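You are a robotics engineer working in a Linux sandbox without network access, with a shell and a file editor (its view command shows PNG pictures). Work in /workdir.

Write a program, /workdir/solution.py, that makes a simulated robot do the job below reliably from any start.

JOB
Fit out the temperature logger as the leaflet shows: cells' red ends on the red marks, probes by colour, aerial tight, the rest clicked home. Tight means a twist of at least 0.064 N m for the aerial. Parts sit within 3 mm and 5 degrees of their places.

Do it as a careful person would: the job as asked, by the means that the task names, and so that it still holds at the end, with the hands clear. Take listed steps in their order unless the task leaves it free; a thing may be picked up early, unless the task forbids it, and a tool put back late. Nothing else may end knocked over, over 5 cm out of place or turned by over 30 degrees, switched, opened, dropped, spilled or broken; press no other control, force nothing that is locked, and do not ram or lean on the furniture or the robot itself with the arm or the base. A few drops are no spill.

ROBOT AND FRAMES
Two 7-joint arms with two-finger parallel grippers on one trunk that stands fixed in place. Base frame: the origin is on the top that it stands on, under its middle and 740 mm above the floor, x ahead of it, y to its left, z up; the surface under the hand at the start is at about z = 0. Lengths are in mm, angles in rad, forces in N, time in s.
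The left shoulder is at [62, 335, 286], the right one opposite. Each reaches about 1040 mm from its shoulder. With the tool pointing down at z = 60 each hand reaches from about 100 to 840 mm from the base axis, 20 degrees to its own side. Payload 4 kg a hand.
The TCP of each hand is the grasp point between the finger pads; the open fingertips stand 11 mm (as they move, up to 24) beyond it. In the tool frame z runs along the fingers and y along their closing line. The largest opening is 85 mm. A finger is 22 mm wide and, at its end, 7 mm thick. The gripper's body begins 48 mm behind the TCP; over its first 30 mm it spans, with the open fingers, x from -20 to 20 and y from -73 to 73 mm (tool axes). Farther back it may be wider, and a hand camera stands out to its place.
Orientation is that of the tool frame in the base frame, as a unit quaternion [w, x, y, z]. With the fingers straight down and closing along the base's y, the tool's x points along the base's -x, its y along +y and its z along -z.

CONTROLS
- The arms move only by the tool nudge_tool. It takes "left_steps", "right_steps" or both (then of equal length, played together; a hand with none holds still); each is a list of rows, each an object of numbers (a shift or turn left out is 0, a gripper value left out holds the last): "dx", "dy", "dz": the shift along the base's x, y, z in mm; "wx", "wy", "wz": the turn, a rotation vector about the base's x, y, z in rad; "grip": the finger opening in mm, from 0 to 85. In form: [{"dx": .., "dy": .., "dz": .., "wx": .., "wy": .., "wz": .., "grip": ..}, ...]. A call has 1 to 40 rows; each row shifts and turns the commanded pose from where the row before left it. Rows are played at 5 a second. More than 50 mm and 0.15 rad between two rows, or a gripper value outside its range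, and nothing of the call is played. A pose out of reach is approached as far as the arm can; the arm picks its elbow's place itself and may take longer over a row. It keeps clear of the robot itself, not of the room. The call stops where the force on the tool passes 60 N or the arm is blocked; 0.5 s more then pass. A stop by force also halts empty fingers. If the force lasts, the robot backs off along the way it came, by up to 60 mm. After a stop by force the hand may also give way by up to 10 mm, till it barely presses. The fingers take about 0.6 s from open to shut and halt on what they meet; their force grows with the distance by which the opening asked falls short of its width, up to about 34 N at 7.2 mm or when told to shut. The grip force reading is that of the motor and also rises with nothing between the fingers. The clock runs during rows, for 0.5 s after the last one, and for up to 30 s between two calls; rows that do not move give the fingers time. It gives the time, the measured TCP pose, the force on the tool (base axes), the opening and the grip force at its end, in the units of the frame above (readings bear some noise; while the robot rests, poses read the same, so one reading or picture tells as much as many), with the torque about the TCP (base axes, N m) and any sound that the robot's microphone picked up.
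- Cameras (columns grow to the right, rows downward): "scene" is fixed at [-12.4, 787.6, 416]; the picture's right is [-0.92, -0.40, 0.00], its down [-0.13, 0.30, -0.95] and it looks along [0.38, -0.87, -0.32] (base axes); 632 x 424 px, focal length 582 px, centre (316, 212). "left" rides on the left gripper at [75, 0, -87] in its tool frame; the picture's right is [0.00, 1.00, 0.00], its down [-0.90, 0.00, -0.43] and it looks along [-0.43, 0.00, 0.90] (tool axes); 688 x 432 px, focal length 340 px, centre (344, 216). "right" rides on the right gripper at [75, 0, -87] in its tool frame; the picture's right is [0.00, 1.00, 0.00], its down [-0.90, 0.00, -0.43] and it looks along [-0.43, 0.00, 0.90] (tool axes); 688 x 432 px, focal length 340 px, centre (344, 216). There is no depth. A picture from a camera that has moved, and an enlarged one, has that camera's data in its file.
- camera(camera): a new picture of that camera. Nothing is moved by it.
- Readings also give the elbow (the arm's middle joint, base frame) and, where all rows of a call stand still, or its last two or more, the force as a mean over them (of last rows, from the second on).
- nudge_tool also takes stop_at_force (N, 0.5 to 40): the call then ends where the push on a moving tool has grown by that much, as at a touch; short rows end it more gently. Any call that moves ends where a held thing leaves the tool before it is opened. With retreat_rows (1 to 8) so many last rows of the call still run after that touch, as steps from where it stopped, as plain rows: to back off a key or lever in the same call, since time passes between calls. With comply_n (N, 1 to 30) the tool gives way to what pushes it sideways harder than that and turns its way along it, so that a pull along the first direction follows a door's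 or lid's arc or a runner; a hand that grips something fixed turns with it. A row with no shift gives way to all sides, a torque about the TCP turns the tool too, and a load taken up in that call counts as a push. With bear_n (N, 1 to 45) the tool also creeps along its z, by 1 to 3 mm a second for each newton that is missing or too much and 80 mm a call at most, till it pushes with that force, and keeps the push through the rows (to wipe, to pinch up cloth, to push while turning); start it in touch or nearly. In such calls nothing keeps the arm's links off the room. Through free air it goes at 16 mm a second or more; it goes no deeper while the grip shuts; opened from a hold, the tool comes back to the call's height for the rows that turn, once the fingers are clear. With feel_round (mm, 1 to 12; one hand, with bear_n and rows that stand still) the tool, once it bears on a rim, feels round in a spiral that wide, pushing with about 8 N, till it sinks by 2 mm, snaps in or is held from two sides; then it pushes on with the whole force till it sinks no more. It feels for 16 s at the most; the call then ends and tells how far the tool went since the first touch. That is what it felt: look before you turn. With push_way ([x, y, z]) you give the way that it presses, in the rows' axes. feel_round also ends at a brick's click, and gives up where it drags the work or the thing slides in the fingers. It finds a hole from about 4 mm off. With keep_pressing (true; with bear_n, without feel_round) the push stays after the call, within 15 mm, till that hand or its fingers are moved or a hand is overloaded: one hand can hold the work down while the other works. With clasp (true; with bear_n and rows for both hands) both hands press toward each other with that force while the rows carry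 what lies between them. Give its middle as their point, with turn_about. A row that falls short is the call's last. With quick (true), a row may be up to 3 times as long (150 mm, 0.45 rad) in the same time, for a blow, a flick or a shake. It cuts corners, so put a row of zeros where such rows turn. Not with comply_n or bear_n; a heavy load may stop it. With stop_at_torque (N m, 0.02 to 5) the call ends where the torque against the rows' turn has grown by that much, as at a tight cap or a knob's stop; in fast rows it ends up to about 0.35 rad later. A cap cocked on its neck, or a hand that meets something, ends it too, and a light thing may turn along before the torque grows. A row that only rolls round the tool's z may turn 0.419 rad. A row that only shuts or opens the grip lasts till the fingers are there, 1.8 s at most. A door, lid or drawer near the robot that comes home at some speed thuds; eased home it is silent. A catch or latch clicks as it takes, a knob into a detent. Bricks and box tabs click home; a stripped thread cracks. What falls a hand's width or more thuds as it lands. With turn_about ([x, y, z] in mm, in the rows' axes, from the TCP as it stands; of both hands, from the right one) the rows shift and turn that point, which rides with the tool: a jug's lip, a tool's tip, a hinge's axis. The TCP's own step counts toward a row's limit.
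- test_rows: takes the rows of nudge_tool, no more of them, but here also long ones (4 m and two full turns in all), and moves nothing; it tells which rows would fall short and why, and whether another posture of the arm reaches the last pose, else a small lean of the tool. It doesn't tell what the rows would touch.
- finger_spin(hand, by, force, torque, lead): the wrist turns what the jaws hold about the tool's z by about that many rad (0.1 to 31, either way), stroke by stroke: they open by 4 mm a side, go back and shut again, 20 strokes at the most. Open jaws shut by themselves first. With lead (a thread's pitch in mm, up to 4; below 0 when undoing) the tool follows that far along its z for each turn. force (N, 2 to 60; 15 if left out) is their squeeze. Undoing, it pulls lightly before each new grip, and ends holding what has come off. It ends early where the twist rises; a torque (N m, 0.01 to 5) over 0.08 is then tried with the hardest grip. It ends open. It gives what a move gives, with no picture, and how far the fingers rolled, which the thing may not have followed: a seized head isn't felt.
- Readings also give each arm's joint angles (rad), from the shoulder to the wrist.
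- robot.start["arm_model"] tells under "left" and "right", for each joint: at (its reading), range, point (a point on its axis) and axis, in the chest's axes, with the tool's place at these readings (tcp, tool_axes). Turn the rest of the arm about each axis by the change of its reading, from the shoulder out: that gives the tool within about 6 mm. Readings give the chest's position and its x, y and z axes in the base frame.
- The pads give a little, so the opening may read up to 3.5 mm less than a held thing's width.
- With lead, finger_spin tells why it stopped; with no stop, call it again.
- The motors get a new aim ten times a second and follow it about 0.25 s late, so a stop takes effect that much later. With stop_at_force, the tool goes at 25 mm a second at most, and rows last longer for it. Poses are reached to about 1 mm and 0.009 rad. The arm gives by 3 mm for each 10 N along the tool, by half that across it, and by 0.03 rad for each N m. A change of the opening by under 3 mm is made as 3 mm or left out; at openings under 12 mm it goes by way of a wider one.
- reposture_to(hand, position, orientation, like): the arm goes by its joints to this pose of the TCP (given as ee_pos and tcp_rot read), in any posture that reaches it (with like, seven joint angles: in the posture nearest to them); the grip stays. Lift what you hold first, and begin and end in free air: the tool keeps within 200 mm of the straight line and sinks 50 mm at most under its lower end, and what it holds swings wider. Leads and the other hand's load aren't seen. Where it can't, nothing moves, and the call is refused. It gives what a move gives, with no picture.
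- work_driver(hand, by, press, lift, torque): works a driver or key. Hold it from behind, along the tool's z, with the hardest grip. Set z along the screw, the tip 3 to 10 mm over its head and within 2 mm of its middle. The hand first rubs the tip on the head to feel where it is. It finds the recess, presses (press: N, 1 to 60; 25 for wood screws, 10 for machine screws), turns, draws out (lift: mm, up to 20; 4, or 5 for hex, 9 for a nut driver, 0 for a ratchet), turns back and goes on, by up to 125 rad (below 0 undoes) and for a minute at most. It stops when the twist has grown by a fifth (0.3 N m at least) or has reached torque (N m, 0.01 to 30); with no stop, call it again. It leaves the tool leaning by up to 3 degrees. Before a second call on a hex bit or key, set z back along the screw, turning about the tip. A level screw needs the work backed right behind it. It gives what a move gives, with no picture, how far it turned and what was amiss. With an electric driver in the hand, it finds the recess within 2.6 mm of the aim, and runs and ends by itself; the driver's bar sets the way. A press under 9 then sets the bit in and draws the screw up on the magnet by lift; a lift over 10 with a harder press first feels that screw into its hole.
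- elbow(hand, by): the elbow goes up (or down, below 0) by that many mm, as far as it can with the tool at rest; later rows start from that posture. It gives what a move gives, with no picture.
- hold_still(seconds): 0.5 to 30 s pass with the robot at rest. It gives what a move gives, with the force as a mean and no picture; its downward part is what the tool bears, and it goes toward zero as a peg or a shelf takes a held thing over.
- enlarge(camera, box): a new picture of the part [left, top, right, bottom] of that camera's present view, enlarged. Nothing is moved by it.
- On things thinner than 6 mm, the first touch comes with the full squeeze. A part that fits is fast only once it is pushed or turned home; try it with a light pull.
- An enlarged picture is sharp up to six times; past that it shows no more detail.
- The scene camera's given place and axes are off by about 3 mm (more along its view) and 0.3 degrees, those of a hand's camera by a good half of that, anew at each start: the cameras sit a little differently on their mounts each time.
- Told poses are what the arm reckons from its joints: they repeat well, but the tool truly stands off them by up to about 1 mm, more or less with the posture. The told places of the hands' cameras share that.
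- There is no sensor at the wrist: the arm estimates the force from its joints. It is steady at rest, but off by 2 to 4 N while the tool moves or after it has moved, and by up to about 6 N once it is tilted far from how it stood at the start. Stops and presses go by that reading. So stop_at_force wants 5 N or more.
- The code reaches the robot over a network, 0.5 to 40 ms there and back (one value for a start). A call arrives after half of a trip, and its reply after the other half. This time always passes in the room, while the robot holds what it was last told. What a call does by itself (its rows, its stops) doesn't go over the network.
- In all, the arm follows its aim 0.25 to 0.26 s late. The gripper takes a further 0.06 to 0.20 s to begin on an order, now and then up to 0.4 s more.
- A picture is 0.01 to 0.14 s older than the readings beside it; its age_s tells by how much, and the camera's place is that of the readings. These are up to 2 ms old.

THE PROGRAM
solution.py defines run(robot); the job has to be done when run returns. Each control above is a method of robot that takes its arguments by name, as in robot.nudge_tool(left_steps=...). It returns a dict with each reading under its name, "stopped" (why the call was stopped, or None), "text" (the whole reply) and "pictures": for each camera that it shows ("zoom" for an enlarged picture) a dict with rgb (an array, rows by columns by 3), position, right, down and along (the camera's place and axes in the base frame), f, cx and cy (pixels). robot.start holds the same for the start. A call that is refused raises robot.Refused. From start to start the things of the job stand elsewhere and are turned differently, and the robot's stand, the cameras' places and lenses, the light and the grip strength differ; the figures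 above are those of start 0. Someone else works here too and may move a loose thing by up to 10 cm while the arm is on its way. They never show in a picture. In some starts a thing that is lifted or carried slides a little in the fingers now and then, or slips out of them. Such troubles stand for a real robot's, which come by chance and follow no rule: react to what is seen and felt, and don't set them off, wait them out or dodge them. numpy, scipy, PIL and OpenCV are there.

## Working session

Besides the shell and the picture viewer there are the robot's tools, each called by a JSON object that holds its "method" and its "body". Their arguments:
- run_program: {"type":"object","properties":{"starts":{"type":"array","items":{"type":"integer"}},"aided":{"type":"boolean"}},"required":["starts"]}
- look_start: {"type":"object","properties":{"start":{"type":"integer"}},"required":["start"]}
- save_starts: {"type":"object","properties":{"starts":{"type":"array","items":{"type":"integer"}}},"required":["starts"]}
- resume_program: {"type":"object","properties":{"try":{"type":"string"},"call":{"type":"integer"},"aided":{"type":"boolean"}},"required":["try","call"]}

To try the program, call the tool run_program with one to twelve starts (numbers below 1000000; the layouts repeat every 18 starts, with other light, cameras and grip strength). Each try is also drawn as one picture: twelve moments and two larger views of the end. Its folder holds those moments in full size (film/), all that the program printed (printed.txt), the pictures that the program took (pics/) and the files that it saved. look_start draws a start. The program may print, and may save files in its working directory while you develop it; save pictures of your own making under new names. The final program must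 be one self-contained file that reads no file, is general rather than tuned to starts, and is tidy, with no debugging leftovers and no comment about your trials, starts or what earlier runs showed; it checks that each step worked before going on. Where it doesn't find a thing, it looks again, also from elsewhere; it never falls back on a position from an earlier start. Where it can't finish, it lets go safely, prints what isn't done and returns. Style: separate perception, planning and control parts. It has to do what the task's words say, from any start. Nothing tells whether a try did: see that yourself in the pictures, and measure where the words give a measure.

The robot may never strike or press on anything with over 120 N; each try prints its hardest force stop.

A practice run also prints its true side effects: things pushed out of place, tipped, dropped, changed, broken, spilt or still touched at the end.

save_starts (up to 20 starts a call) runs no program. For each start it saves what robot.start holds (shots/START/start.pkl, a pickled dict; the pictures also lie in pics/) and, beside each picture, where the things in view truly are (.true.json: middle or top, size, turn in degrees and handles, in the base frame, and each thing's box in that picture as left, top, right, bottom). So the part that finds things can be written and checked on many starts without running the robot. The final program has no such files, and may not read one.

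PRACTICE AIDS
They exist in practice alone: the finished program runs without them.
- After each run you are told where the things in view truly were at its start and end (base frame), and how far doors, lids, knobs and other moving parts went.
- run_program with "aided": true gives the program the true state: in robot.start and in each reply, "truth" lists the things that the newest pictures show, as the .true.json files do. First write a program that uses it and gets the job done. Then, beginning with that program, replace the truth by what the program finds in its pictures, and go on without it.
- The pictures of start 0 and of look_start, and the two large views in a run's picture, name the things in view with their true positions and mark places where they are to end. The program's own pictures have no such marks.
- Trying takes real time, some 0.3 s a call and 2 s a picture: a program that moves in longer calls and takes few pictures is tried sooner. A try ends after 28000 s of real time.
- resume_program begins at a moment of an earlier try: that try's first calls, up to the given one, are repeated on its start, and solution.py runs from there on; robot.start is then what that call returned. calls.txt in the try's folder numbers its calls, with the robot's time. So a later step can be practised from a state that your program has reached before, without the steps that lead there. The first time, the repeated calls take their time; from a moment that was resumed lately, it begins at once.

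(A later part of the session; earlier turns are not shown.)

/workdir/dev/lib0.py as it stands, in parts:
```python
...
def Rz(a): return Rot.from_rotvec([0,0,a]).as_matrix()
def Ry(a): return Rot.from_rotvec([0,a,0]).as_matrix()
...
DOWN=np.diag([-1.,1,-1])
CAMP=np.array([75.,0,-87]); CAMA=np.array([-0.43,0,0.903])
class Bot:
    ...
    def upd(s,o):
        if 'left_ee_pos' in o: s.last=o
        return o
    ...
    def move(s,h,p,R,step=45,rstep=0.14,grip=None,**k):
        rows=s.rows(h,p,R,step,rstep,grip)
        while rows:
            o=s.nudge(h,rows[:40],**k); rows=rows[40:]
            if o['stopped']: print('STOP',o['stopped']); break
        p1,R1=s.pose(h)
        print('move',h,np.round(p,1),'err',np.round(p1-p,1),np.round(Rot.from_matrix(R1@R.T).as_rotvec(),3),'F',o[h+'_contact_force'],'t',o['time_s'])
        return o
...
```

{"method": "run_program", "body": {"starts": [0], "aided": true}}

```text
start 0: the program ran to its end; ended at 4 s after 9 calls; force stops 0; side effects: none; picture: runs/002_start0/film.png
truly, at the start (base frame, mm): logger case middle [352.0, 6.0, 29.0], turned -100.0 degrees; lithium cell middle [343.0, 308.0, 23.0], turned -3.0 degrees; lithium cell middle [263.0, 113.0, 13.0], turned 163.0 degrees; battery cover middle [440.0, 303.0, 28.0], turned -118.0 degrees; display module middle [260.0, -161.0, 12.0], turned 24.0 degrees; memory stick middle [369.0, -217.0, 16.0], turned 150.0 degrees; aerial middle [351.0, -304.0, 53.0], turned -96.0 degrees; red probe middle [411.0, -240.0, 55.0], turned -96.0 degrees; yellow probe middle [404.0, -316.0, 55.0], turned -96.0 degrees; green probe middle [415.0, -203.0, 55.0], turned -96.0 degrees; purple probe middle [407.0, -278.0, 55.0], turned -96.0 degrees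; logger leaflet middle [587.0, -47.0, 133.0], turned -94.0 degrees; probe board middle [352.0, -254.0, 13.0], turned -96.0 degrees; battery board middle [376.0, 272.0, 7.0], turned -93.0 degrees
truly, at the end (base frame, mm): logger case middle [352.0, 6.0, 29.0], turned -100.0 degrees; lithium cell middle [343.0, 308.0, 23.0], turned -3.0 degrees; lithium cell middle [263.0, 113.0, 13.0], turned 163.0 degrees; battery cover middle [440.0, 303.0, 28.0], turned -118.0 degrees; display module middle [260.0, -161.0, 12.0], turned 24.0 degrees; memory stick middle [369.0, -217.0, 16.0], turned 150.0 degrees; aerial middle [351.0, -304.0, 53.0], turned -96.0 degrees; red probe middle [411.0, -240.0, 55.0], turned -96.0 degrees; yellow probe middle [404.0, -316.0, 55.0], turned -96.0 degrees; green probe middle [415.0, -203.0, 55.0], turned -96.0 degrees; purple probe middle [407.0, -278.0, 55.0], turned -96.0 degrees; logger leaflet middle [587.0, -47.0, 133.0], turned -94.0 degrees; probe board middle [352.0, -254.0, 13.0], turned -96.0 degrees; battery board middle [376.0, 272.0, 7.0], turned -93.0 degrees
t_torque: [-0.01, -0.01, 0.0]
right_finger_gap: 85.1
right_gripper_force: 0.1
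right_joint angles: [-1.028, 0.709, -1.656, 1.78, 0.709, 1.466, 2.396]
right_elbow: [188.9, -566.8, 609.0]
left joints allow a turn about the tool's z of: [1.396, -5.76]
chest position: [-0.1, -0.0, 285.8]
chest axes: [[1.0, 0.0, 0.0], [0.0, 1.0, 0.0], [0.0, 0.0, 1.0]]
dict_keys(['stopped', 'text', 'time_s', 'left_ee_pos', 'left_tcp_rot', 'left_contact_force', 'left_wrist_torque', 'left_finger_gap', 'left_gripper_force', 'left_joint angles', 'left_elbow', 'right_ee_pos', 'right_tcp_rot', 'right_contact_force', 'right_wrist_torque', 'right_finger_gap', 'right_gripper_force', 'right_joint angles', 'right_elbow', "left joints allow a turn about the tool's z of", 'chest position', 'chest axes', 'truth', 'pictures']) dict_keys([])
taken dict_keys(['stopped', 'text', 'taken', 'truth', 'pictures'])
2.60 times; it has an f, cx and cy of its own {'position': array([299.9, -47.8, 324.2]), 'right': array([0.001 , 1.    , 0.0027]), 'down': array([ 0.546 , -0.0028,  0.8378]), 'along': array([ 8.378e-01,  6.000e-04, -5.460e-01]), 'f': 885.8, 'cx': 661.5, 'cy': 432.0, 'age_s': 0.047, 'rgb': (432, 688, 3)}
2.60 times; it has an f, cx and cy of its own {'position': array([299.8, -47.8, 324.1]), 'right': array([0.0011, 1.    , 0.0027]), 'down': array([ 0.546 , -0.0028,  0.8379]), 'along': array([ 8.379e-01,  5.000e-04, -5.460e-01]), 'f': 885.8, 'cx': 26.5, 'cy': 432.0, 'age_s': 0.041, 'rgb': (432, 688, 3)}
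2.35 times; it has an f, cx and cy of its own {'position': array([299.8, -47.8, 324.1]), 'right': array([0.0011, 1.    , 0.0027]), 'down': array([ 0.546 , -0.0028,  0.8379]), 'along': array([ 8.379e-01,  5.000e-04, -5.460e-01]), 'f': 799.2, 'cx': 630.4, 'cy': -0.0, 'age_s': 0.047, 'rgb': (432, 688, 3)}
2.35 times; it has an f, cx and cy of its own {'position': array([299.8, -47.7, 324.1]), 'right': array([0.0011, 1.    , 0.0027]), 'down': array([ 0.5459, -0.0029,  0.8379]), 'along': array([ 8.379e-01,  5.000e-04, -5.459e-01]), 'f': 799.2, 'cx': 57.6, 'cy': -0.0, 'age_s': 0.031, 'rgb': (432, 688, 3)}
move left [381.7   6.  178.4] err [ 0.   0.5 -0.1] [-0.001  0.001  0.004] F [-1.5, -0.8, -0.5] t 3.9
1.88 times; it has an f, cx and cy of its own {'position': array([350.6,   6.2, 289.6]), 'right': array([-4.3e-03,  1.0e+00, -7.0e-04]), 'down': array([1.    , 0.0043, 0.0023]), 'along': array([ 2.3e-03, -7.0e-04, -1.0e+00]), 'f': 639.3, 'cx': 344.0, 'cy': 217.9, 'age_s': 0.028, 'rgb': (432, 688, 3)}
```

```bash
cd /workdir; ls -R runs/002_start0; cat runs/002_start0/calls.txt; cut -c1-600 runs/002_start0/printed.txt | head -40
```

```text
runs/002_start0:
calls.txt
film
film.png
pics
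printed.txt
solution.py

runs/002_start0/film:
00_0s.png
01_0s.png
02_0s.png
03_0s.png
04_0s.png
05_0s.png
06_4s.png
07_4s.png
08_4s.png
09_4s.png
10_4s.png
11_4s.png

runs/002_start0/pics:
000_left.json
000_left.png
000_right.json
000_right.png
000_scene.json
000_scene.png
002_left.json
002_left.png
003_zoom.json
003_zoom.png
004_zoom.json
004_zoom.png
005_zoom.json
005_zoom.png
006_zoom.json
006_zoom.png
008_left.json
008_left.png
009_zoom.json
009_zoom.png
1 1.6 s nudge_tool
2 1.6 s camera
3 1.6 s enlarge
4 1.7 s enlarge
5 1.8 s enlarge
6 1.8 s enlarge
7 3.9 s nudge_tool
8 4.0 s camera
9 4.0 s enlarge
[{'name': 'logger case', 'centre': [352.0, 6.0, 29.0], 'size': [214.0, 154.0, 57.0], 'yaw': -100.0, 'tilt': 0, 'foot_top_z': [0.0, 57.0]}, {'name': 'lithium cell', 'centre': [343.0, 308.0, 23.0], 'size': [50.0, 26.0, 26.0], 'yaw': -3.0, 'tilt': 0, 'foot_top_z': [10.0, 36.0]}, {'name': 'lithium cell', 'centre': [263.0, 113.0, 13.0], 'size': [50.0, 26.0, 26.0], 'yaw': 163.0, 'tilt': 12, 'foot_top_z': [-2.0, 29.0]}, {'name': 'battery cover', 'centre': [440.0, 303.0, 28.0], 'size': [128.0, 42.0, 32.0], 'yaw': -118.0, 'tilt': 4, 'foot_top_z': [10.0, 45.0]}, {'name': 'display module', 'centre': [260
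move left [409.7 -47.  287.9] err [ 0.2 -0.6  0.6] [ 0.002  0.001 -0.001] F [0.0, 2.6, -2.1] t 1.6
time_s: 1.6
left_ee_pos: [409.9, -47.6, 288.5]
left_tcp_rot: [0.271, 0.001, 0.963, 0.001]
left_contact_force: [0.0, 2.6, -2.1]
left_wrist_torque: [-0.07, -0.27, -0.18]
left_finger_gap: 85.1
left_gripper_force: 0.1
left_joint angles: [1.018, 0.337, -0.119, 1.665, 0.649, 0.991, 1.695]
left_elbow: [137.1, 215.0, 683.0]
right_ee_pos: [415.3, -350.3, 271.5]
right_tcp_rot: [0.0, 0.0, 1.0, 0.001]
right_contact_force: [-0.1, 0.0, 0.0]
right_wrist_torque: [-0.01, -0.01, 0.0]
right_finger_gap: 85.1
right_gripper_force: 0.1
right_joint angles: [-1.028, 0.709, -1.656, 1.78, 0.709, 1.466, 2.396]
right_elbow: [188.9, -566.8, 609.0]
left joints allow a turn about the tool's z of: [1.396, -5.76]
chest position: [-0.1, -0.0, 285.8]
chest axes: [[1.0, 0.0, 0.0], [0.0, 1.0, 0.0], [0.0, 0.0, 1.0]]
dict_keys(['stopped', 'text', 'time_s', 'left_ee_pos', 'left_tcp_rot', 'left_contact_force', 'left_wrist_torque', 'left_finger_gap', 'left_gripper_force', 'left_joint angles', 'left_elbow', 'right_ee_pos', 'right_tcp_rot', 'right_contact_force', 'right_wrist_torque', 'right_finger_gap', 'right_gripper_force', 'right_joint angles', 'right_elbow', "left joints allow a turn about the tool's z of", 'chest position', 'chest axes', 'truth', 'pictures']) dict_keys([])
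taken dict_keys(['stopped', 'text', 'taken', 'truth', 'pictures'])
2.60 times; it has an f, cx and cy of its own {'position': array([299.9, -47.8, 324.2]), 'right': array([0.001 , 1.    , 0.0027]), 'down': array([ 0.546 , -0.0028,  0.8378]), 'along': array([ 8.378e-01,  6.000e-04, -5.460e-01]), 'f': 885.8, 'cx': 661.5, 'cy': 432.0, 'age_s': 0.047, 'rgb': (432, 688, 3)}
2.60 times; it has an f, cx and cy of its own {'position': array([299.8, -47.8, 324.1]), 'right': array([0.0011, 1.    , 0.0027]), 'down': array([ 0.546 , -0.0028,  0.8379]), 'along': array([ 8.379e-01,  5.000e-04, -5.460e-01]), 'f': 885.8, 'cx': 26.5, 'cy': 432.0, 'age_s': 0.041, 'rgb': (432, 688, 3)}
2.35 times; it has an f, cx and cy of its own {'position': array([299.8, -47.8, 324.1]), 'right': array([0.0011, 1.    , 0.0027]), 'down': array([ 0.546 , -0.0028,  0.8379]), 'along': array([ 8.379e-01,  5.000e-04, -5.460e-01]), 'f': 799.2, 'cx': 630.4, 'cy': -0.0, 'age_s': 0.047, 'rgb': (432, 688, 3)}
2.35 times; it has an f, cx and cy of its own {'position': array([299.8, -47.7, 324.1]), 'right': array([0.0011, 1.    , 0.0027]), 'down': array([ 0.5459, -0.0029,  0.8379]), 'along': array([ 8.379e-01,  5.000e-04, -5.459e-01]), 'f': 799.2, 'cx': 57.6, 'cy': -0.0, 'age_s': 0.031, 'rgb': (432, 688, 3)}
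move left [381.7   6.  178.4] err [ 0.   0.5 -0.1] [-0.001  0.001  0.004] F [-1.5, -0.8, -0.5] t 3.9
1.88 times; it has an f, cx and cy of its own {'position': array([350.6,   6.2, 289.6]), 'right': array([-4.3e-03,  1.0e+00, -7.0e-04]), 'down': array([1.    , 0.0043, 0.0023]), 'along': array([ 2.3e-03, -7.0e-04, -1.0e+00]), 'f': 639.3, 'cx': 344.0, 'cy': 217.9, 'age_s': 0.028, 'rgb': (432, 688, 3)}
```

```bash
cd /workdir; python3 -c "
import cv2,numpy as np
p='runs/002_start0/pics/'
a=[cv2.imread(p+'00%d_zoom.png'%i) for i in (3,4,5,6)]
m=np.vstack([np.hstack(a[:2]),np.hstack(a[2:])])[::-1,::-1]
cv2.imwrite('view/leaf.png',m)
"
```

```text
(no output)
```

View /workdir/view/leaf.png

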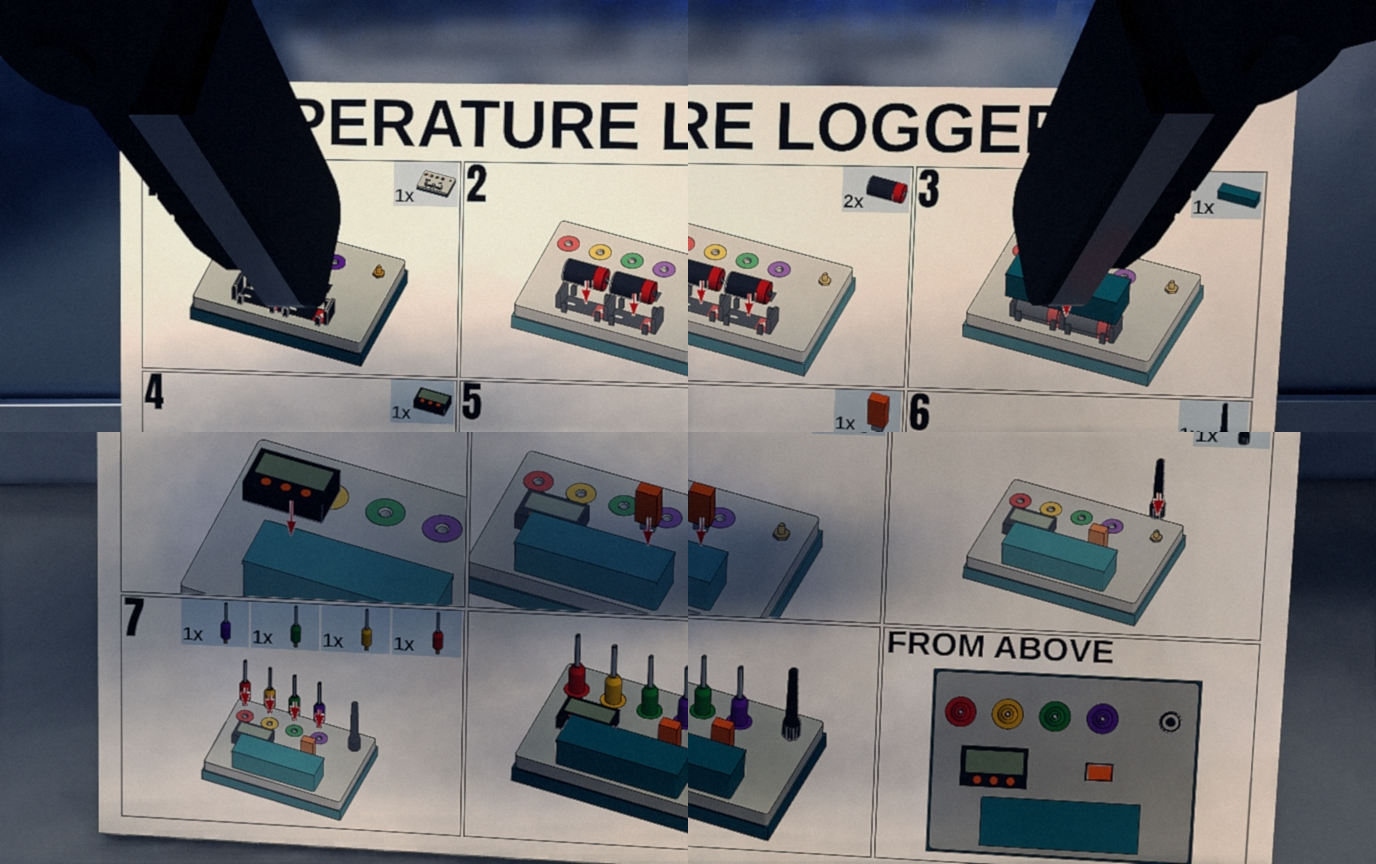

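View /workdir/runs/002_start0/pics/009_zoom.png

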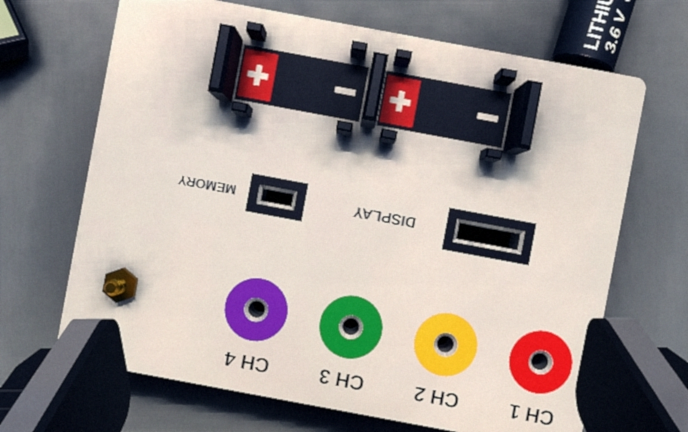

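View /workdir/runs/002_start0/film.png

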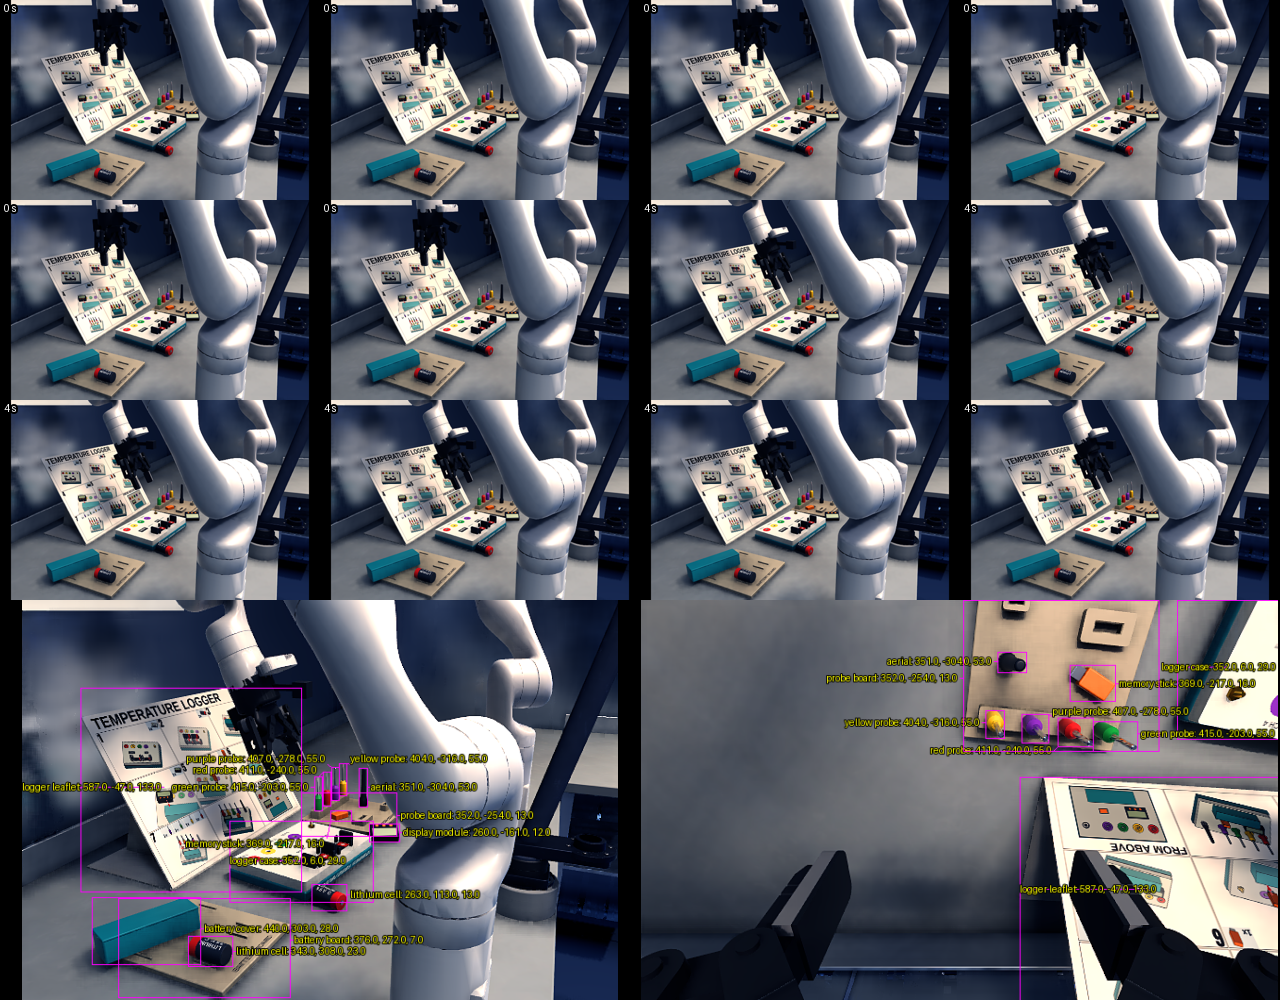

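```bash
cd /workdir; cat >> dev/lib0.py <<'E'
def camR(az,pitch):
    # camera looks toward azimuth az, tilted 'pitch' from straight down
    return Rz(az)@Ry(0.4445-pitch)@DOWN
def proj(c,P):
    d=np.asarray(P,float)-c['position']; z=d@c['along']
    return np.stack([c['cx']+c['f']*(d@c['right'])/z,c['cy']+c['f']*(d@c['down'])/z],-1)
def shot(b,h,target,az,pitch,dist,width,name,off=0.25):
    R=camR(az,pitch)
    # aim so the target lies in the upper half
    a=R@(np.array([-0.43,0,0.903])*np.cos(off)-np.array([-0.903,0,-0.43])*np.sin(off))
    R2=R
    c=np.array(target)-a*dist
    p=c-R@CAMP
    b.move(h,p,R)
    P=R.T@(np.array(target)-p)-CAMP
    z=P@np.array([-0.43,0,0.903]); u=344+340*P[1]/z; v=216+340*(P@np.array([-0.903,0,-0.43]))/z
    w=340*width/z/2; hh=w*432/688
    box=[int(max(0,u-w)),int(max(0,v-hh)),int(min(688,u+w)),int(min(432,v+hh))]
    z=b.r.enlarge(camera=h,box=box)['pictures']['zoom']
    cv2.imwrite(name+'.png',z['rgb'][...,::-1]); pickle.dump(z,open(name+'.pkl','wb'))
    return z
def truth(o):
    T={}
    for t in o['truth']:
        n=t['name']
        if n in T: n+='2'
        T[n]=t
    return T
E
cat > dev/e2.py <<'E'
def run(robot):
    b=Bot(robot); T=truth(robot.start)
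    C=np.array(T['logger case']['centre']); yaw=np.radians(T['logger case']['yaw'])
    def cw(x,y,z): return np.array([C[0],C[1],0])+Rz(yaw)@[x,y,z]
    az=yaw+np.pi/2
    shot(b,'left',cw(0,0,30),az,-0.25+0.25*2,300,290,'case_top',off=0.25)
    shot(b,'left',cw(-15,-45,40),az,0.25,200,150,'bay_top',off=0.25)
    shot(b,'left',cw(-15,-45,40),az,0.9,220,150,'bay_obl',off=0.25)
    shot(b,'left',cw(-15,-45,40),az-1.0,0.9,220,130,'bay_obl2',off=0.25)
    shot(b,'left',cw(-55,5,30),az,0.6,200,70,'disp_slot',off=0.25)
    shot(b,'left',cw(30,5,30),az,0.6,200,70,'mem_slot',off=0.25)
    shot(b,'left',cw(80,45,35),az,1.0,220,70,'stud',off=0.25)
    shot(b,'left',cw(-10,45,30),az,0.6,200,70,'ring',off=0.25)
    b.move('left',[350,250,250],DOWN)
    shot(b,'left',T['battery cover']['centre'],0,1.0,230,180,'cover1')
    shot(b,'left',T['battery cover']['centre'],-1.2,1.0,230,180,'cover2')
    shot(b,'left',T['lithium cell']['centre'],-0.8,0.9,200,90,'cell1')
    shot(b,'left',T['battery board']['centre'],0,0.25,300,300,'bboard')
    shot(b,'right',T['probe board']['centre'],0,0.25,300,300,'pboard')
    shot(b,'right',T['red probe']['centre'],0,1.2,260,200,'probes')
    shot(b,'right',T['aerial']['centre'],0.5,1.2,240,160,'aerial')
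    shot(b,'right',T['display module']['centre'],0,0.25,200,90,'disp1')
    shot(b,'right',T['display module']['centre'],1.0,1.0,200,90,'disp2')
    shot(b,'right',T['display module']['centre'],2.0,1.1,200,90,'disp3')
    shot(b,'right',T['memory stick']['centre'],0,0.25,200,80,'stick1')
    shot(b,'right',T['memory stick']['centre'],1.0,0.9,220,80,'stick2')
E
cat dev/lib0.py dev/e2.py > solution.py
cat > dev/grid.py <<'E'
import sys,cv2,numpy as np,os
# grid.py out cols scale files...
out,cols,sc=sys.argv[1],int(sys.argv[2]),float(sys.argv[3]); ims=[]
for f in sys.argv[4:]:
    im=cv2.imread(f)
    if im is None: print('missing',f); continue
    c=np.zeros((432,688,3),np.uint8); k=min(688/im.shape[1],432/im.shape[0]); im=cv2.resize(im,None,fx=k,fy=k,interpolation=cv2.INTER_AREA) if abs(k-1)>1e-3 else im
    c[:im.shape[0],:im.shape[1]]=im[:432,:688]
    c=cv2.resize(c,None,fx=sc,fy=sc,interpolation=cv2.INTER_AREA)
    cv2.putText(c,os.path.basename(f)[:-4],(4,16),0,0.55,(0,255,255),1,cv2.LINE_AA); ims.append(c)
while len(ims)%cols: ims.append(ims[0]*0)
cv2.imwrite(out,np.vstack([np.hstack(ims[i:i+cols]) for i in range(0,len(ims),cols)]))
E
```

```text
(no output)
```

{"method": "run_program", "body": {"starts": [0], "aided": true}}

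```text
start 0: the program ran to its end; ended at 39 s after 41 calls; force stops 0; side effects: none; picture: runs/003_start0/film.png
truly, at the start (base frame, mm): logger case middle [352.0, 6.0, 29.0], turned -100.0 degrees; lithium cell middle [343.0, 308.0, 23.0], turned -3.0 degrees; lithium cell middle [263.0, 113.0, 13.0], turned 163.0 degrees; battery cover middle [440.0, 303.0, 28.0], turned -118.0 degrees; display module middle [260.0, -161.0, 12.0], turned 24.0 degrees; memory stick middle [369.0, -217.0, 16.0], turned 150.0 degrees; aerial middle [351.0, -304.0, 53.0], turned -96.0 degrees; red probe middle [411.0, -240.0, 55.0], turned -96.0 degrees; yellow probe middle [404.0, -316.0, 55.0], turned -96.0 degrees; green probe middle [415.0, -203.0, 55.0], turned -96.0 degrees; purple probe middle [407.0, -278.0, 55.0], turned -96.0 degrees; logger leaflet middle [587.0, -47.0, 133.0], turned -94.0 degrees; probe board middle [352.0, -254.0, 13.0], turned -96.0 degrees; battery board middle [376.0, 272.0, 7.0], turned -93.0 degrees
truly, at the end (base frame, mm): logger case middle [352.0, 6.0, 29.0], turned -100.0 degrees; lithium cell middle [343.0, 308.0, 23.0], turned -3.0 degrees; lithium cell middle [263.0, 113.0, 13.0], turned 163.0 degrees; battery cover middle [440.0, 303.0, 28.0], turned -118.0 degrees; display module middle [260.0, -161.0, 12.0], turned 24.0 degrees; memory stick middle [369.0, -217.0, 16.0], turned 150.0 degrees; aerial middle [351.0, -304.0, 53.0], turned -96.0 degrees; red probe middle [411.0, -240.0, 55.0], turned -96.0 degrees; yellow probe middle [404.0, -316.0, 55.0], turned -96.0 degrees; green probe middle [415.0, -203.0, 55.0], turned -96.0 degrees; purple probe middle [407.0, -278.0, 55.0], turned -96.0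 degrees; probe board middle [352.0, -254.0, 13.0], turned -96.0 degrees; battery board middle [376.0, 272.0, 7.0], turned -93.0 degrees; logger leaflet middle [587.0, -47.0, 133.0], turned -94.0 degrees
move left [407.9  -3.9 230.2] err [-0.8 -0.3  0.1] [ 0.001 -0.001 -0.003] F [-0.6, -0.2, -0.7] t 0.9
move left [366.2  18.7 140.2] err [ 0.5  0.2 -0.3] [-0.001 -0.001 -0.001] F [-0.9, 0.1, -0.4] t 2.1
move left [283.2  33.4 170. ] err [0.1 0.5 0.3] [-0.003  0.004  0.001] F [0.1, 2.2, -0.9] t 4.0
move left [299.7  54.  170. ] err [ 0.4 -1.1  0.1] [-0.003 -0.005 -0.001] F [-0.6, 1.8, -0.9] t 6.6
move left [385.2  56.  143.6] err [-1.3  0.3 -0.4] [-0.002  0.005 -0.   ] F [0.1, 1.3, -0.4] t 9.0
move left [370.4 -27.7 143.6] err [ 0.4 -0.4 -0.4] [-0.     0.005 -0.   ] F [-0.4, 1.5, -1.5] t 10.1
move left [342.7 -73.6 161.6] err [0.6 1.2 0.4] [0.003 0.001 0.011] F [0.5, 2.7, -1.1] t 11.4
move left [416.8   4.7 143.6] err [-1.3 -0.6  0.8] [-0.006 -0.003 -0.009] F [0.6, 1.4, -0.7] t 12.8
move left [350 250 250] err [ 0.4 -0.2 -0.2] [-0.006 -0.004  0.004] F [-0.3, 1.0, -0.8] t 14.9
move left [392.8 303.  162. ] err [-2.8 -4.5  7. ] [0.008 0.05  0.002] F [0.3, 3.0, -2.1] t 18.1
move left [422.9 347.  162. ] err [-1.7 -2.6  0.1] [-0.01   0.     0.067] F [-0.6, 1.8, -1.0] t 21.8
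move left [332.3 319.1 137.1] err [ 0.5  0.4 -0.9] [0.008 0.002 0.005] F [-0.4, 2.5, -1.5] t 23.3
move left [432.8 272.  207.2] err [-0.3  0.3  1.1] [-0.002 -0.002  0.002] F [-1.2, -0.3, -1.0] t 25.5
move right [ 408.8 -254.   213.2] err [-0.1  0.6 -0.6] [-0.     0.006 -0.004] F [1.0, 0.9, -0.2] t 26.9
move right [ 313.7 -240.   194.4] err [23.5 -3.7  4.9] [-0.001  0.234  0.002] F [1.2, 1.4, 1.6] t 28.8
move right [ 279.9 -342.8  180.7] err [57.5 97.9 19.1] [-0.06   0.23  -0.494] F [-1.0, 1.8, 2.3] t 30.1
move right [ 316.8 -161.   112.2] err [ 0.7  0.9 -0.1] [0.002 0.004 0.004] F [-0.3, 0.4, -0.9] t 31.9
move right [ 245.6 -183.5  124. ] err [30.8  9.6 -4.3] [-0.159  0.289 -0.406] F [-0.3, 1.8, -0.9] t 33.8
move right [ 275.7 -195.4  120.8] err [ 1.8 21.6 -0.3] [-0.393  0.219 -1.318] F [-0.1, 1.2, -1.6] t 34.7
move right [ 425.8 -217.   116.2] err [ 0.1 -0.4 -0.1] [-0.002 -0.     0.002] F [0.0, 1.3, -0.9] t 36.6
move right [ 354.1 -240.2  146. ] err [-0.3  0.2  0.7] [-0.002 -0.003  0.004] F [0.9, 0.6, -0.9] t 39.0
```

```bash
cd /workdir; ls runs/003_start0; cd runs/003_start0; python3 ../../dev/grid.py ../../view/a.png 2 1 case_top.png bay_top.png bay_obl.png bay_obl2.png disp_slot.png mem_slot.png stud.png ring.png;  python3 ../../dev/grid.py ../../view/b.png 3 0.9 cover1.png cover2.png cell1.png bboard.png pboard.png probes.png aerial.png disp1.png disp2.png disp3.png stick1.png stick2.png
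```

```text
aerial.pkl
aerial.png
bay_obl.pkl
bay_obl.png
bay_obl2.pkl
bay_obl2.png
bay_top.pkl
bay_top.png
bboard.pkl
bboard.png
calls.txt
case_top.pkl
case_top.png
cell1.pkl
cell1.png
cover1.pkl
cover1.png
cover2.pkl
cover2.png
disp1.pkl
disp1.png
disp2.pkl
disp2.png
disp3.pkl
disp3.png
disp_slot.pkl
disp_slot.png
film
film.png
mem_slot.pkl
mem_slot.png
pboard.pkl
pboard.png
pics
printed.txt
probes.pkl
probes.png
ring.pkl
ring.png
solution.py
stick1.pkl
stick1.png
stick2.pkl
stick2.png
stud.pkl
stud.png
```

View /workdir/view/a.png

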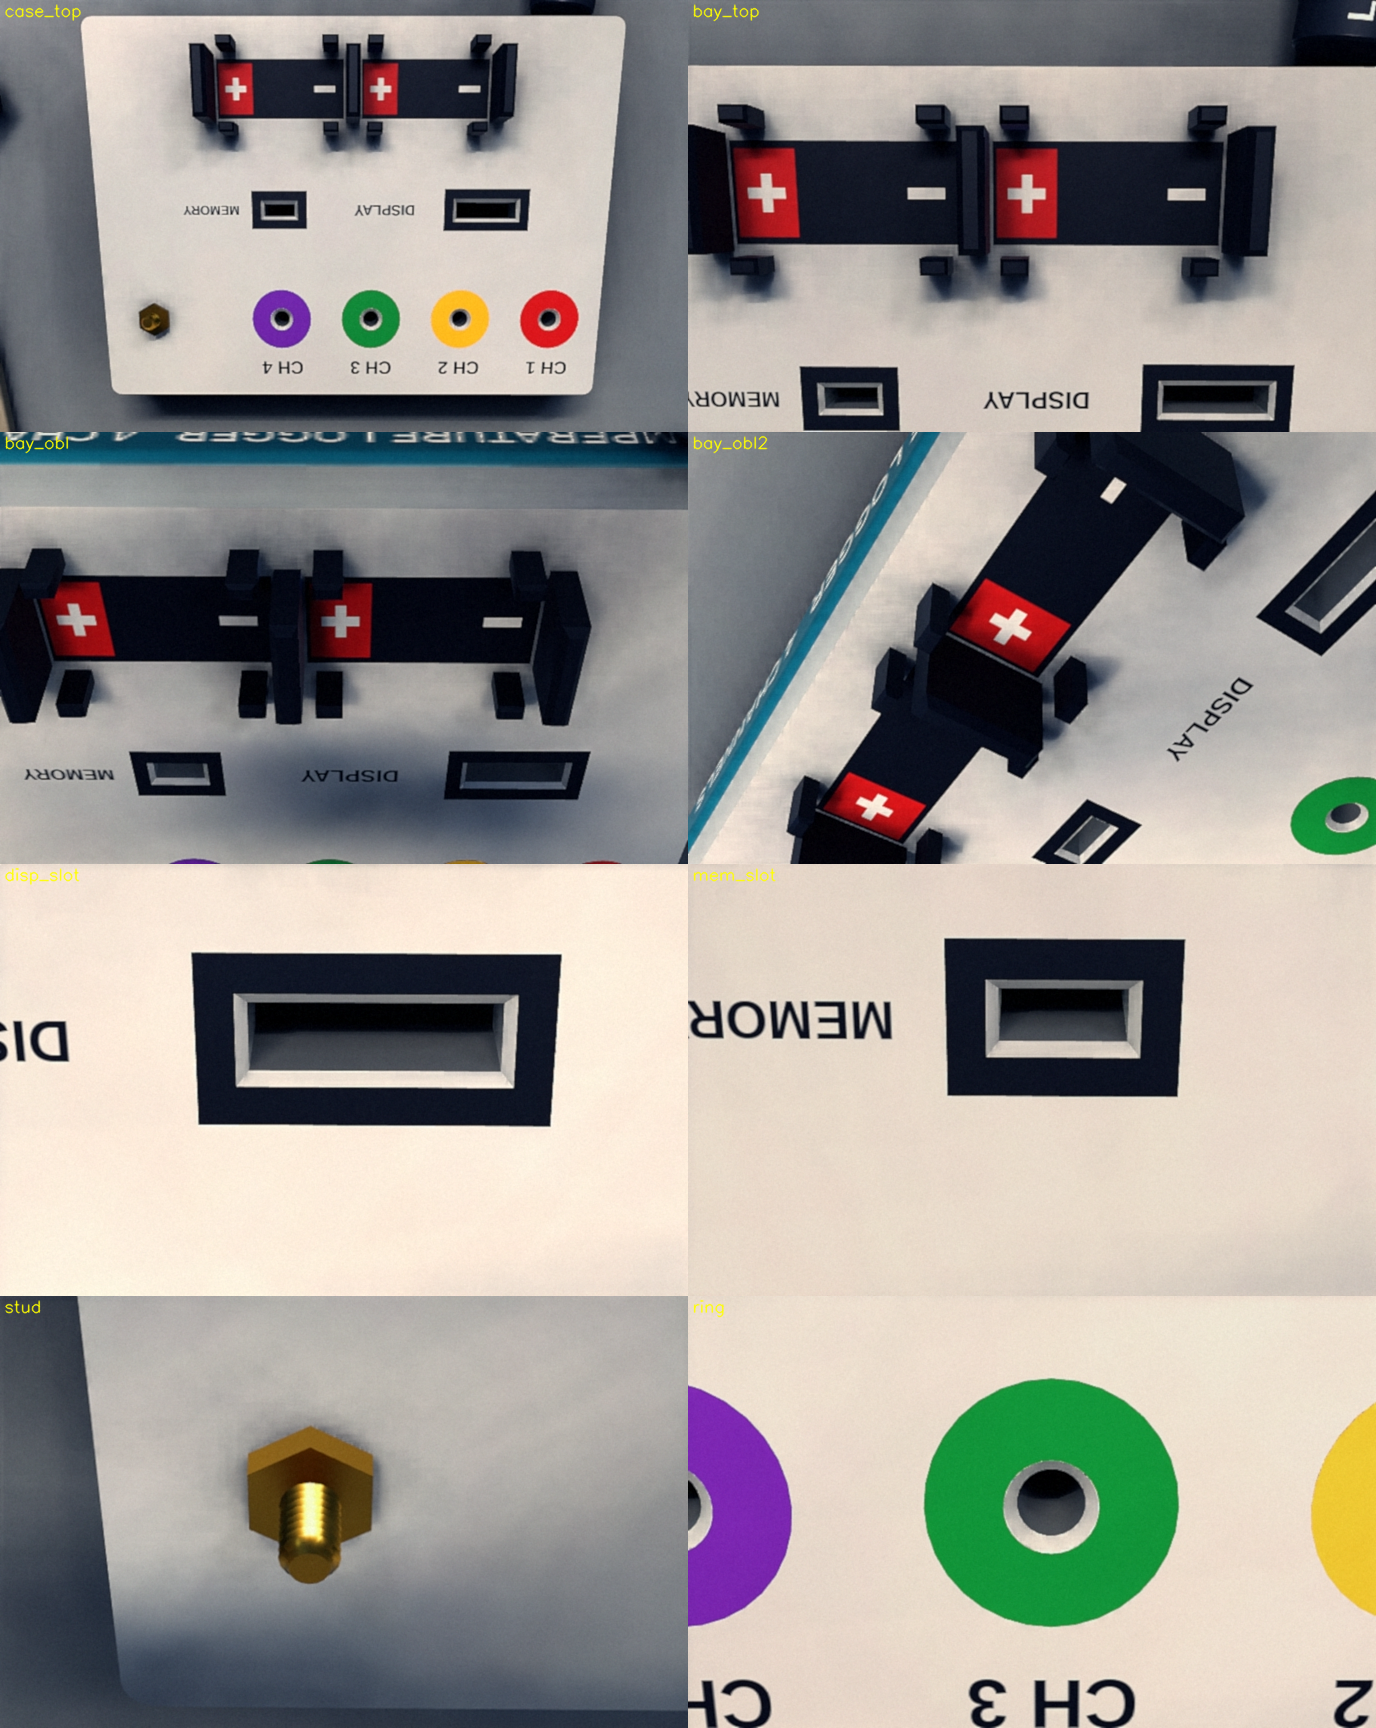

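View /workdir/view/b.png

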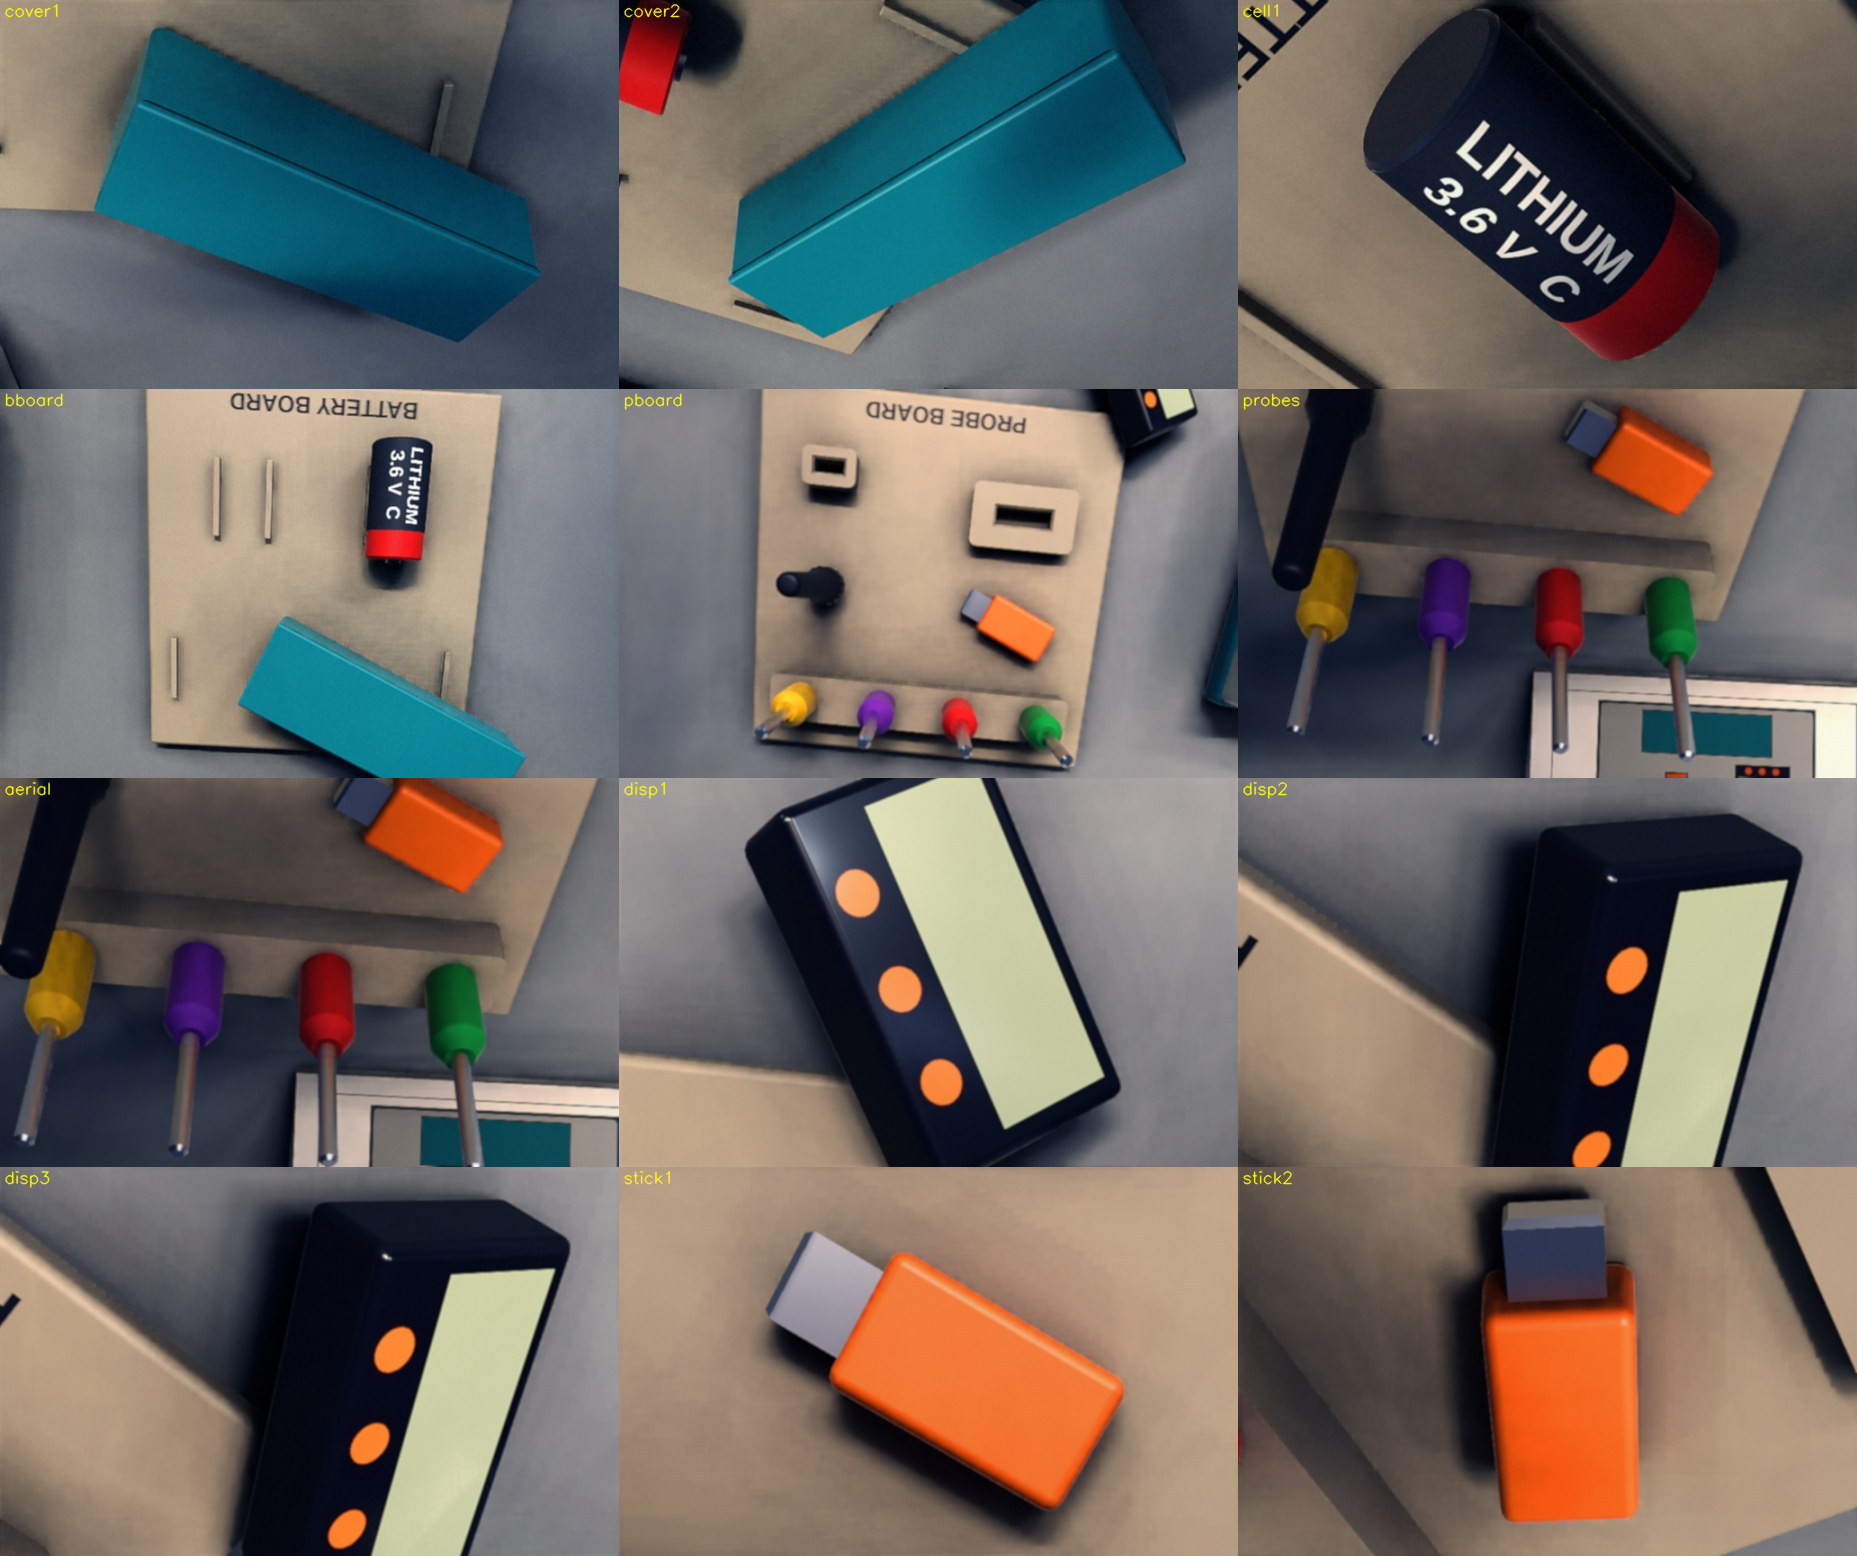

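{"method": "save_starts", "body": {"starts": [18,19,20,21,22,38,100002,500013]}}

```text
shots/18: start.pkl, pics/000_scene.true.json, pics/000_right.true.json, pics/000_left.true.json
shots/19: start.pkl, pics/000_scene.true.json, pics/000_right.true.json, pics/000_left.true.json
shots/20: start.pkl, pics/000_scene.true.json, pics/000_right.true.json, pics/000_left.true.json
shots/21: start.pkl, pics/000_scene.true.json, pics/000_right.true.json, pics/000_left.true.json
shots/22: start.pkl, pics/000_scene.true.json, pics/000_right.true.json, pics/000_left.true.json
shots/38: start.pkl, pics/000_scene.true.json, pics/000_right.true.json, pics/000_left.true.json
shots/100002: start.pkl, pics/000_scene.true.json, pics/000_right.true.json, pics/000_left.true.json
shots/500013: start.pkl, pics/000_scene.true.json, pics/000_right.true.json, pics/000_left.true.json
```

```bash
cd /workdir; cat > dev/list2.py <<'E'
import json,pickle,sys,glob
for s in [0,18,2,20,38,100002,500013,13,14,4,22]:
    T={}
    for c in ('scene','left','right'):
        for x in json.load(open(f'shots/{s}/pics/000_{c}.true.json'))['things']: T[(x['name'],tuple(x['centre']))]=x
    print('---',s,s%18, '; '.join(f"{x['name'][:9]} {[int(v) for v in x['centre']]} {x['yaw']:.0f} t{x['tilt']}" for x in T.values() if x['name'] in('logger case','lithium cell','display module','memory stick','battery cover')))
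E
python3 dev/list2.py
cat > dev/e3.py <<'E'
def run(robot):
    b=Bot(robot); T=truth(robot.start)
    C=np.array(T['logger case']['centre']); yaw=np.radians(T['logger case']['yaw'])
    def cw(x,y,z): return np.array([C[0],C[1],0])+Rz(yaw)@[x,y,z]
    n=0
    def sh(h,az,pitch,dist):
        nonlocal n
        R=camR(az,pitch); off=0.25
        a=R@(np.array([-0.43,0,0.903])*np.cos(off)-np.array([-0.903,0,-0.43])*np.sin(off))
        p=cw(-10,15,30)-a*dist-R@CAMP
        b.move(h,p,R); o=b.upd(robot.hold_still(seconds=0.6))
        print(o[h+'_joint angles'],[v for k,v in o.items() if 'allow' in k])
        w=min(340*135/dist*1.3,200); 
        z=robot.enlarge(camera=h,box=[int(344-w),int(max(0,129-w*.628)),int(344+w),int(max(0,129-w*.628)+2*w*.628)])['pictures']['zoom']
        z['ee']=o[h+'_ee_pos']; z['q']=o[h+'_tcp_rot']; z['j']=o[h+'_joint angles']; z['hand']=h
        pickle.dump(z,open('cal%02d.pkl'%n,'wb')); n+=1
    for h,sg in (('left',1),('right',-1)):
        for az in (0,0.8,1.6,2.4,3.2,4.0): sh(h,az-0.5,0.4445,290)
        sh(h,2.4,0.25,300); sh(h,1.2,0.25,230);  sh(h,0,0.25,380); sh(h,0,0.8,280); sh(h,-0.5*sg,0.7,260); sh(h,0,0.1,260)
        b.move(h,[380,sg*330,300],DOWN)
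    print(robot.test_rows(left_steps=[dict(dx=-100,dy=0,dz=-100),dict(wz=-2.0),dict(wz=2.0),dict(wz=3.0),dict(dx=700)]))
E
sed -i 's/    b=Bot(robot); T=truth(robot.start)/    b=Bot(robot); T=truth(robot.start); b.move("right",[380,-380,300],DOWN)/' dev/e3.py
cat dev/lib0.py dev/e3.py > solution.py
```

```text
--- 0 0 logger ca [352, 6, 29] -100 t0; lithium c [343, 308, 23] -3 t0; lithium c [263, 113, 13] 163 t12; battery c [440, 303, 28] -118 t4; display m [260, -161, 12] 24 t29; memory st [369, -217, 16] 150 t90
--- 18 0 logger ca [352, 6, 29] -100 t0; lithium c [343, 308, 23] -3 t0; lithium c [263, 113, 13] 163 t12; battery c [440, 303, 28] -118 t4; display m [260, -161, 12] 24 t29; memory st [369, -217, 16] 150 t90
--- 2 2 logger ca [213, 102, 29] -156 t0; lithium c [237, 416, 23] 136 t0; lithium c [196, 283, 23] -85 t0; battery c [329, 416, 26] 75 t10; memory st [350, -185, 6] -24 t90
--- 20 2 logger ca [213, 102, 29] -156 t0; lithium c [237, 416, 23] 136 t0; lithium c [196, 283, 23] -85 t0; battery c [329, 416, 26] 75 t10; display m [183, -73, 22] 81 t29; memory st [350, -185, 6] -24 t90
--- 38 2 logger ca [213, 102, 29] -156 t0; lithium c [237, 416, 23] 136 t0; lithium c [196, 283, 23] -85 t0; battery c [329, 416, 26] 75 t10; memory st [350, -185, 6] -24 t90
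--- 100002 12 logger ca [304, 76, 29] -72 t0; lithium c [282, 422, 23] 131 t0; lithium c [277, 359, 23] -2 t112; battery c [370, 395, 26] -72 t0; display m [318, -100, 22] 77 t0; memory st [268, -274, 6] 114 t90
--- 500013 9 logger ca [299, 4, 29] 162 t0; lithium c [317, 276, 23] -5 t0; lithium c [267, 214, 23] -67 t0; battery c [392, 280, 26] -108 t0; display m [255, -238, 17] -90 t90; memory st [452, -241, 6] -4 t90
--- 13 13 logger ca [191, -31, 29] 17 t0; lithium c [231, 441, 13] -166 t180; lithium c [251, 168, 23] -174 t0; battery c [322, 233, 26] -95 t0; display m [274, -197, 22] -99 t0
--- 14 14 logger ca [289, -28, 29] -136 t0; lithium c [277, 285, 23] -2 t0; battery c [401, 225, 22] -95 t15; display m [222, -238, 22] 128 t29; memory st [407, -321, 10] -87 t90
--- 4 4 logger ca [307, -5, 29] -151 t0; lithium c [334, 390, 13] -5 t45; lithium c [334, 296, 23] -11 t0; battery c [418, 302, 28] 90 t4; display m [354, -155, 17] 175 t90; memory st [280, -164, 6] -33 t90
--- 22 4 logger ca [307, -5, 29] -151 t0; lithium c [334, 390, 13] -5 t45; lithium c [334, 296, 23] -11 t0; battery c [418, 302, 28] 90 t4; display m [354, -155, 17] 175 t90
```

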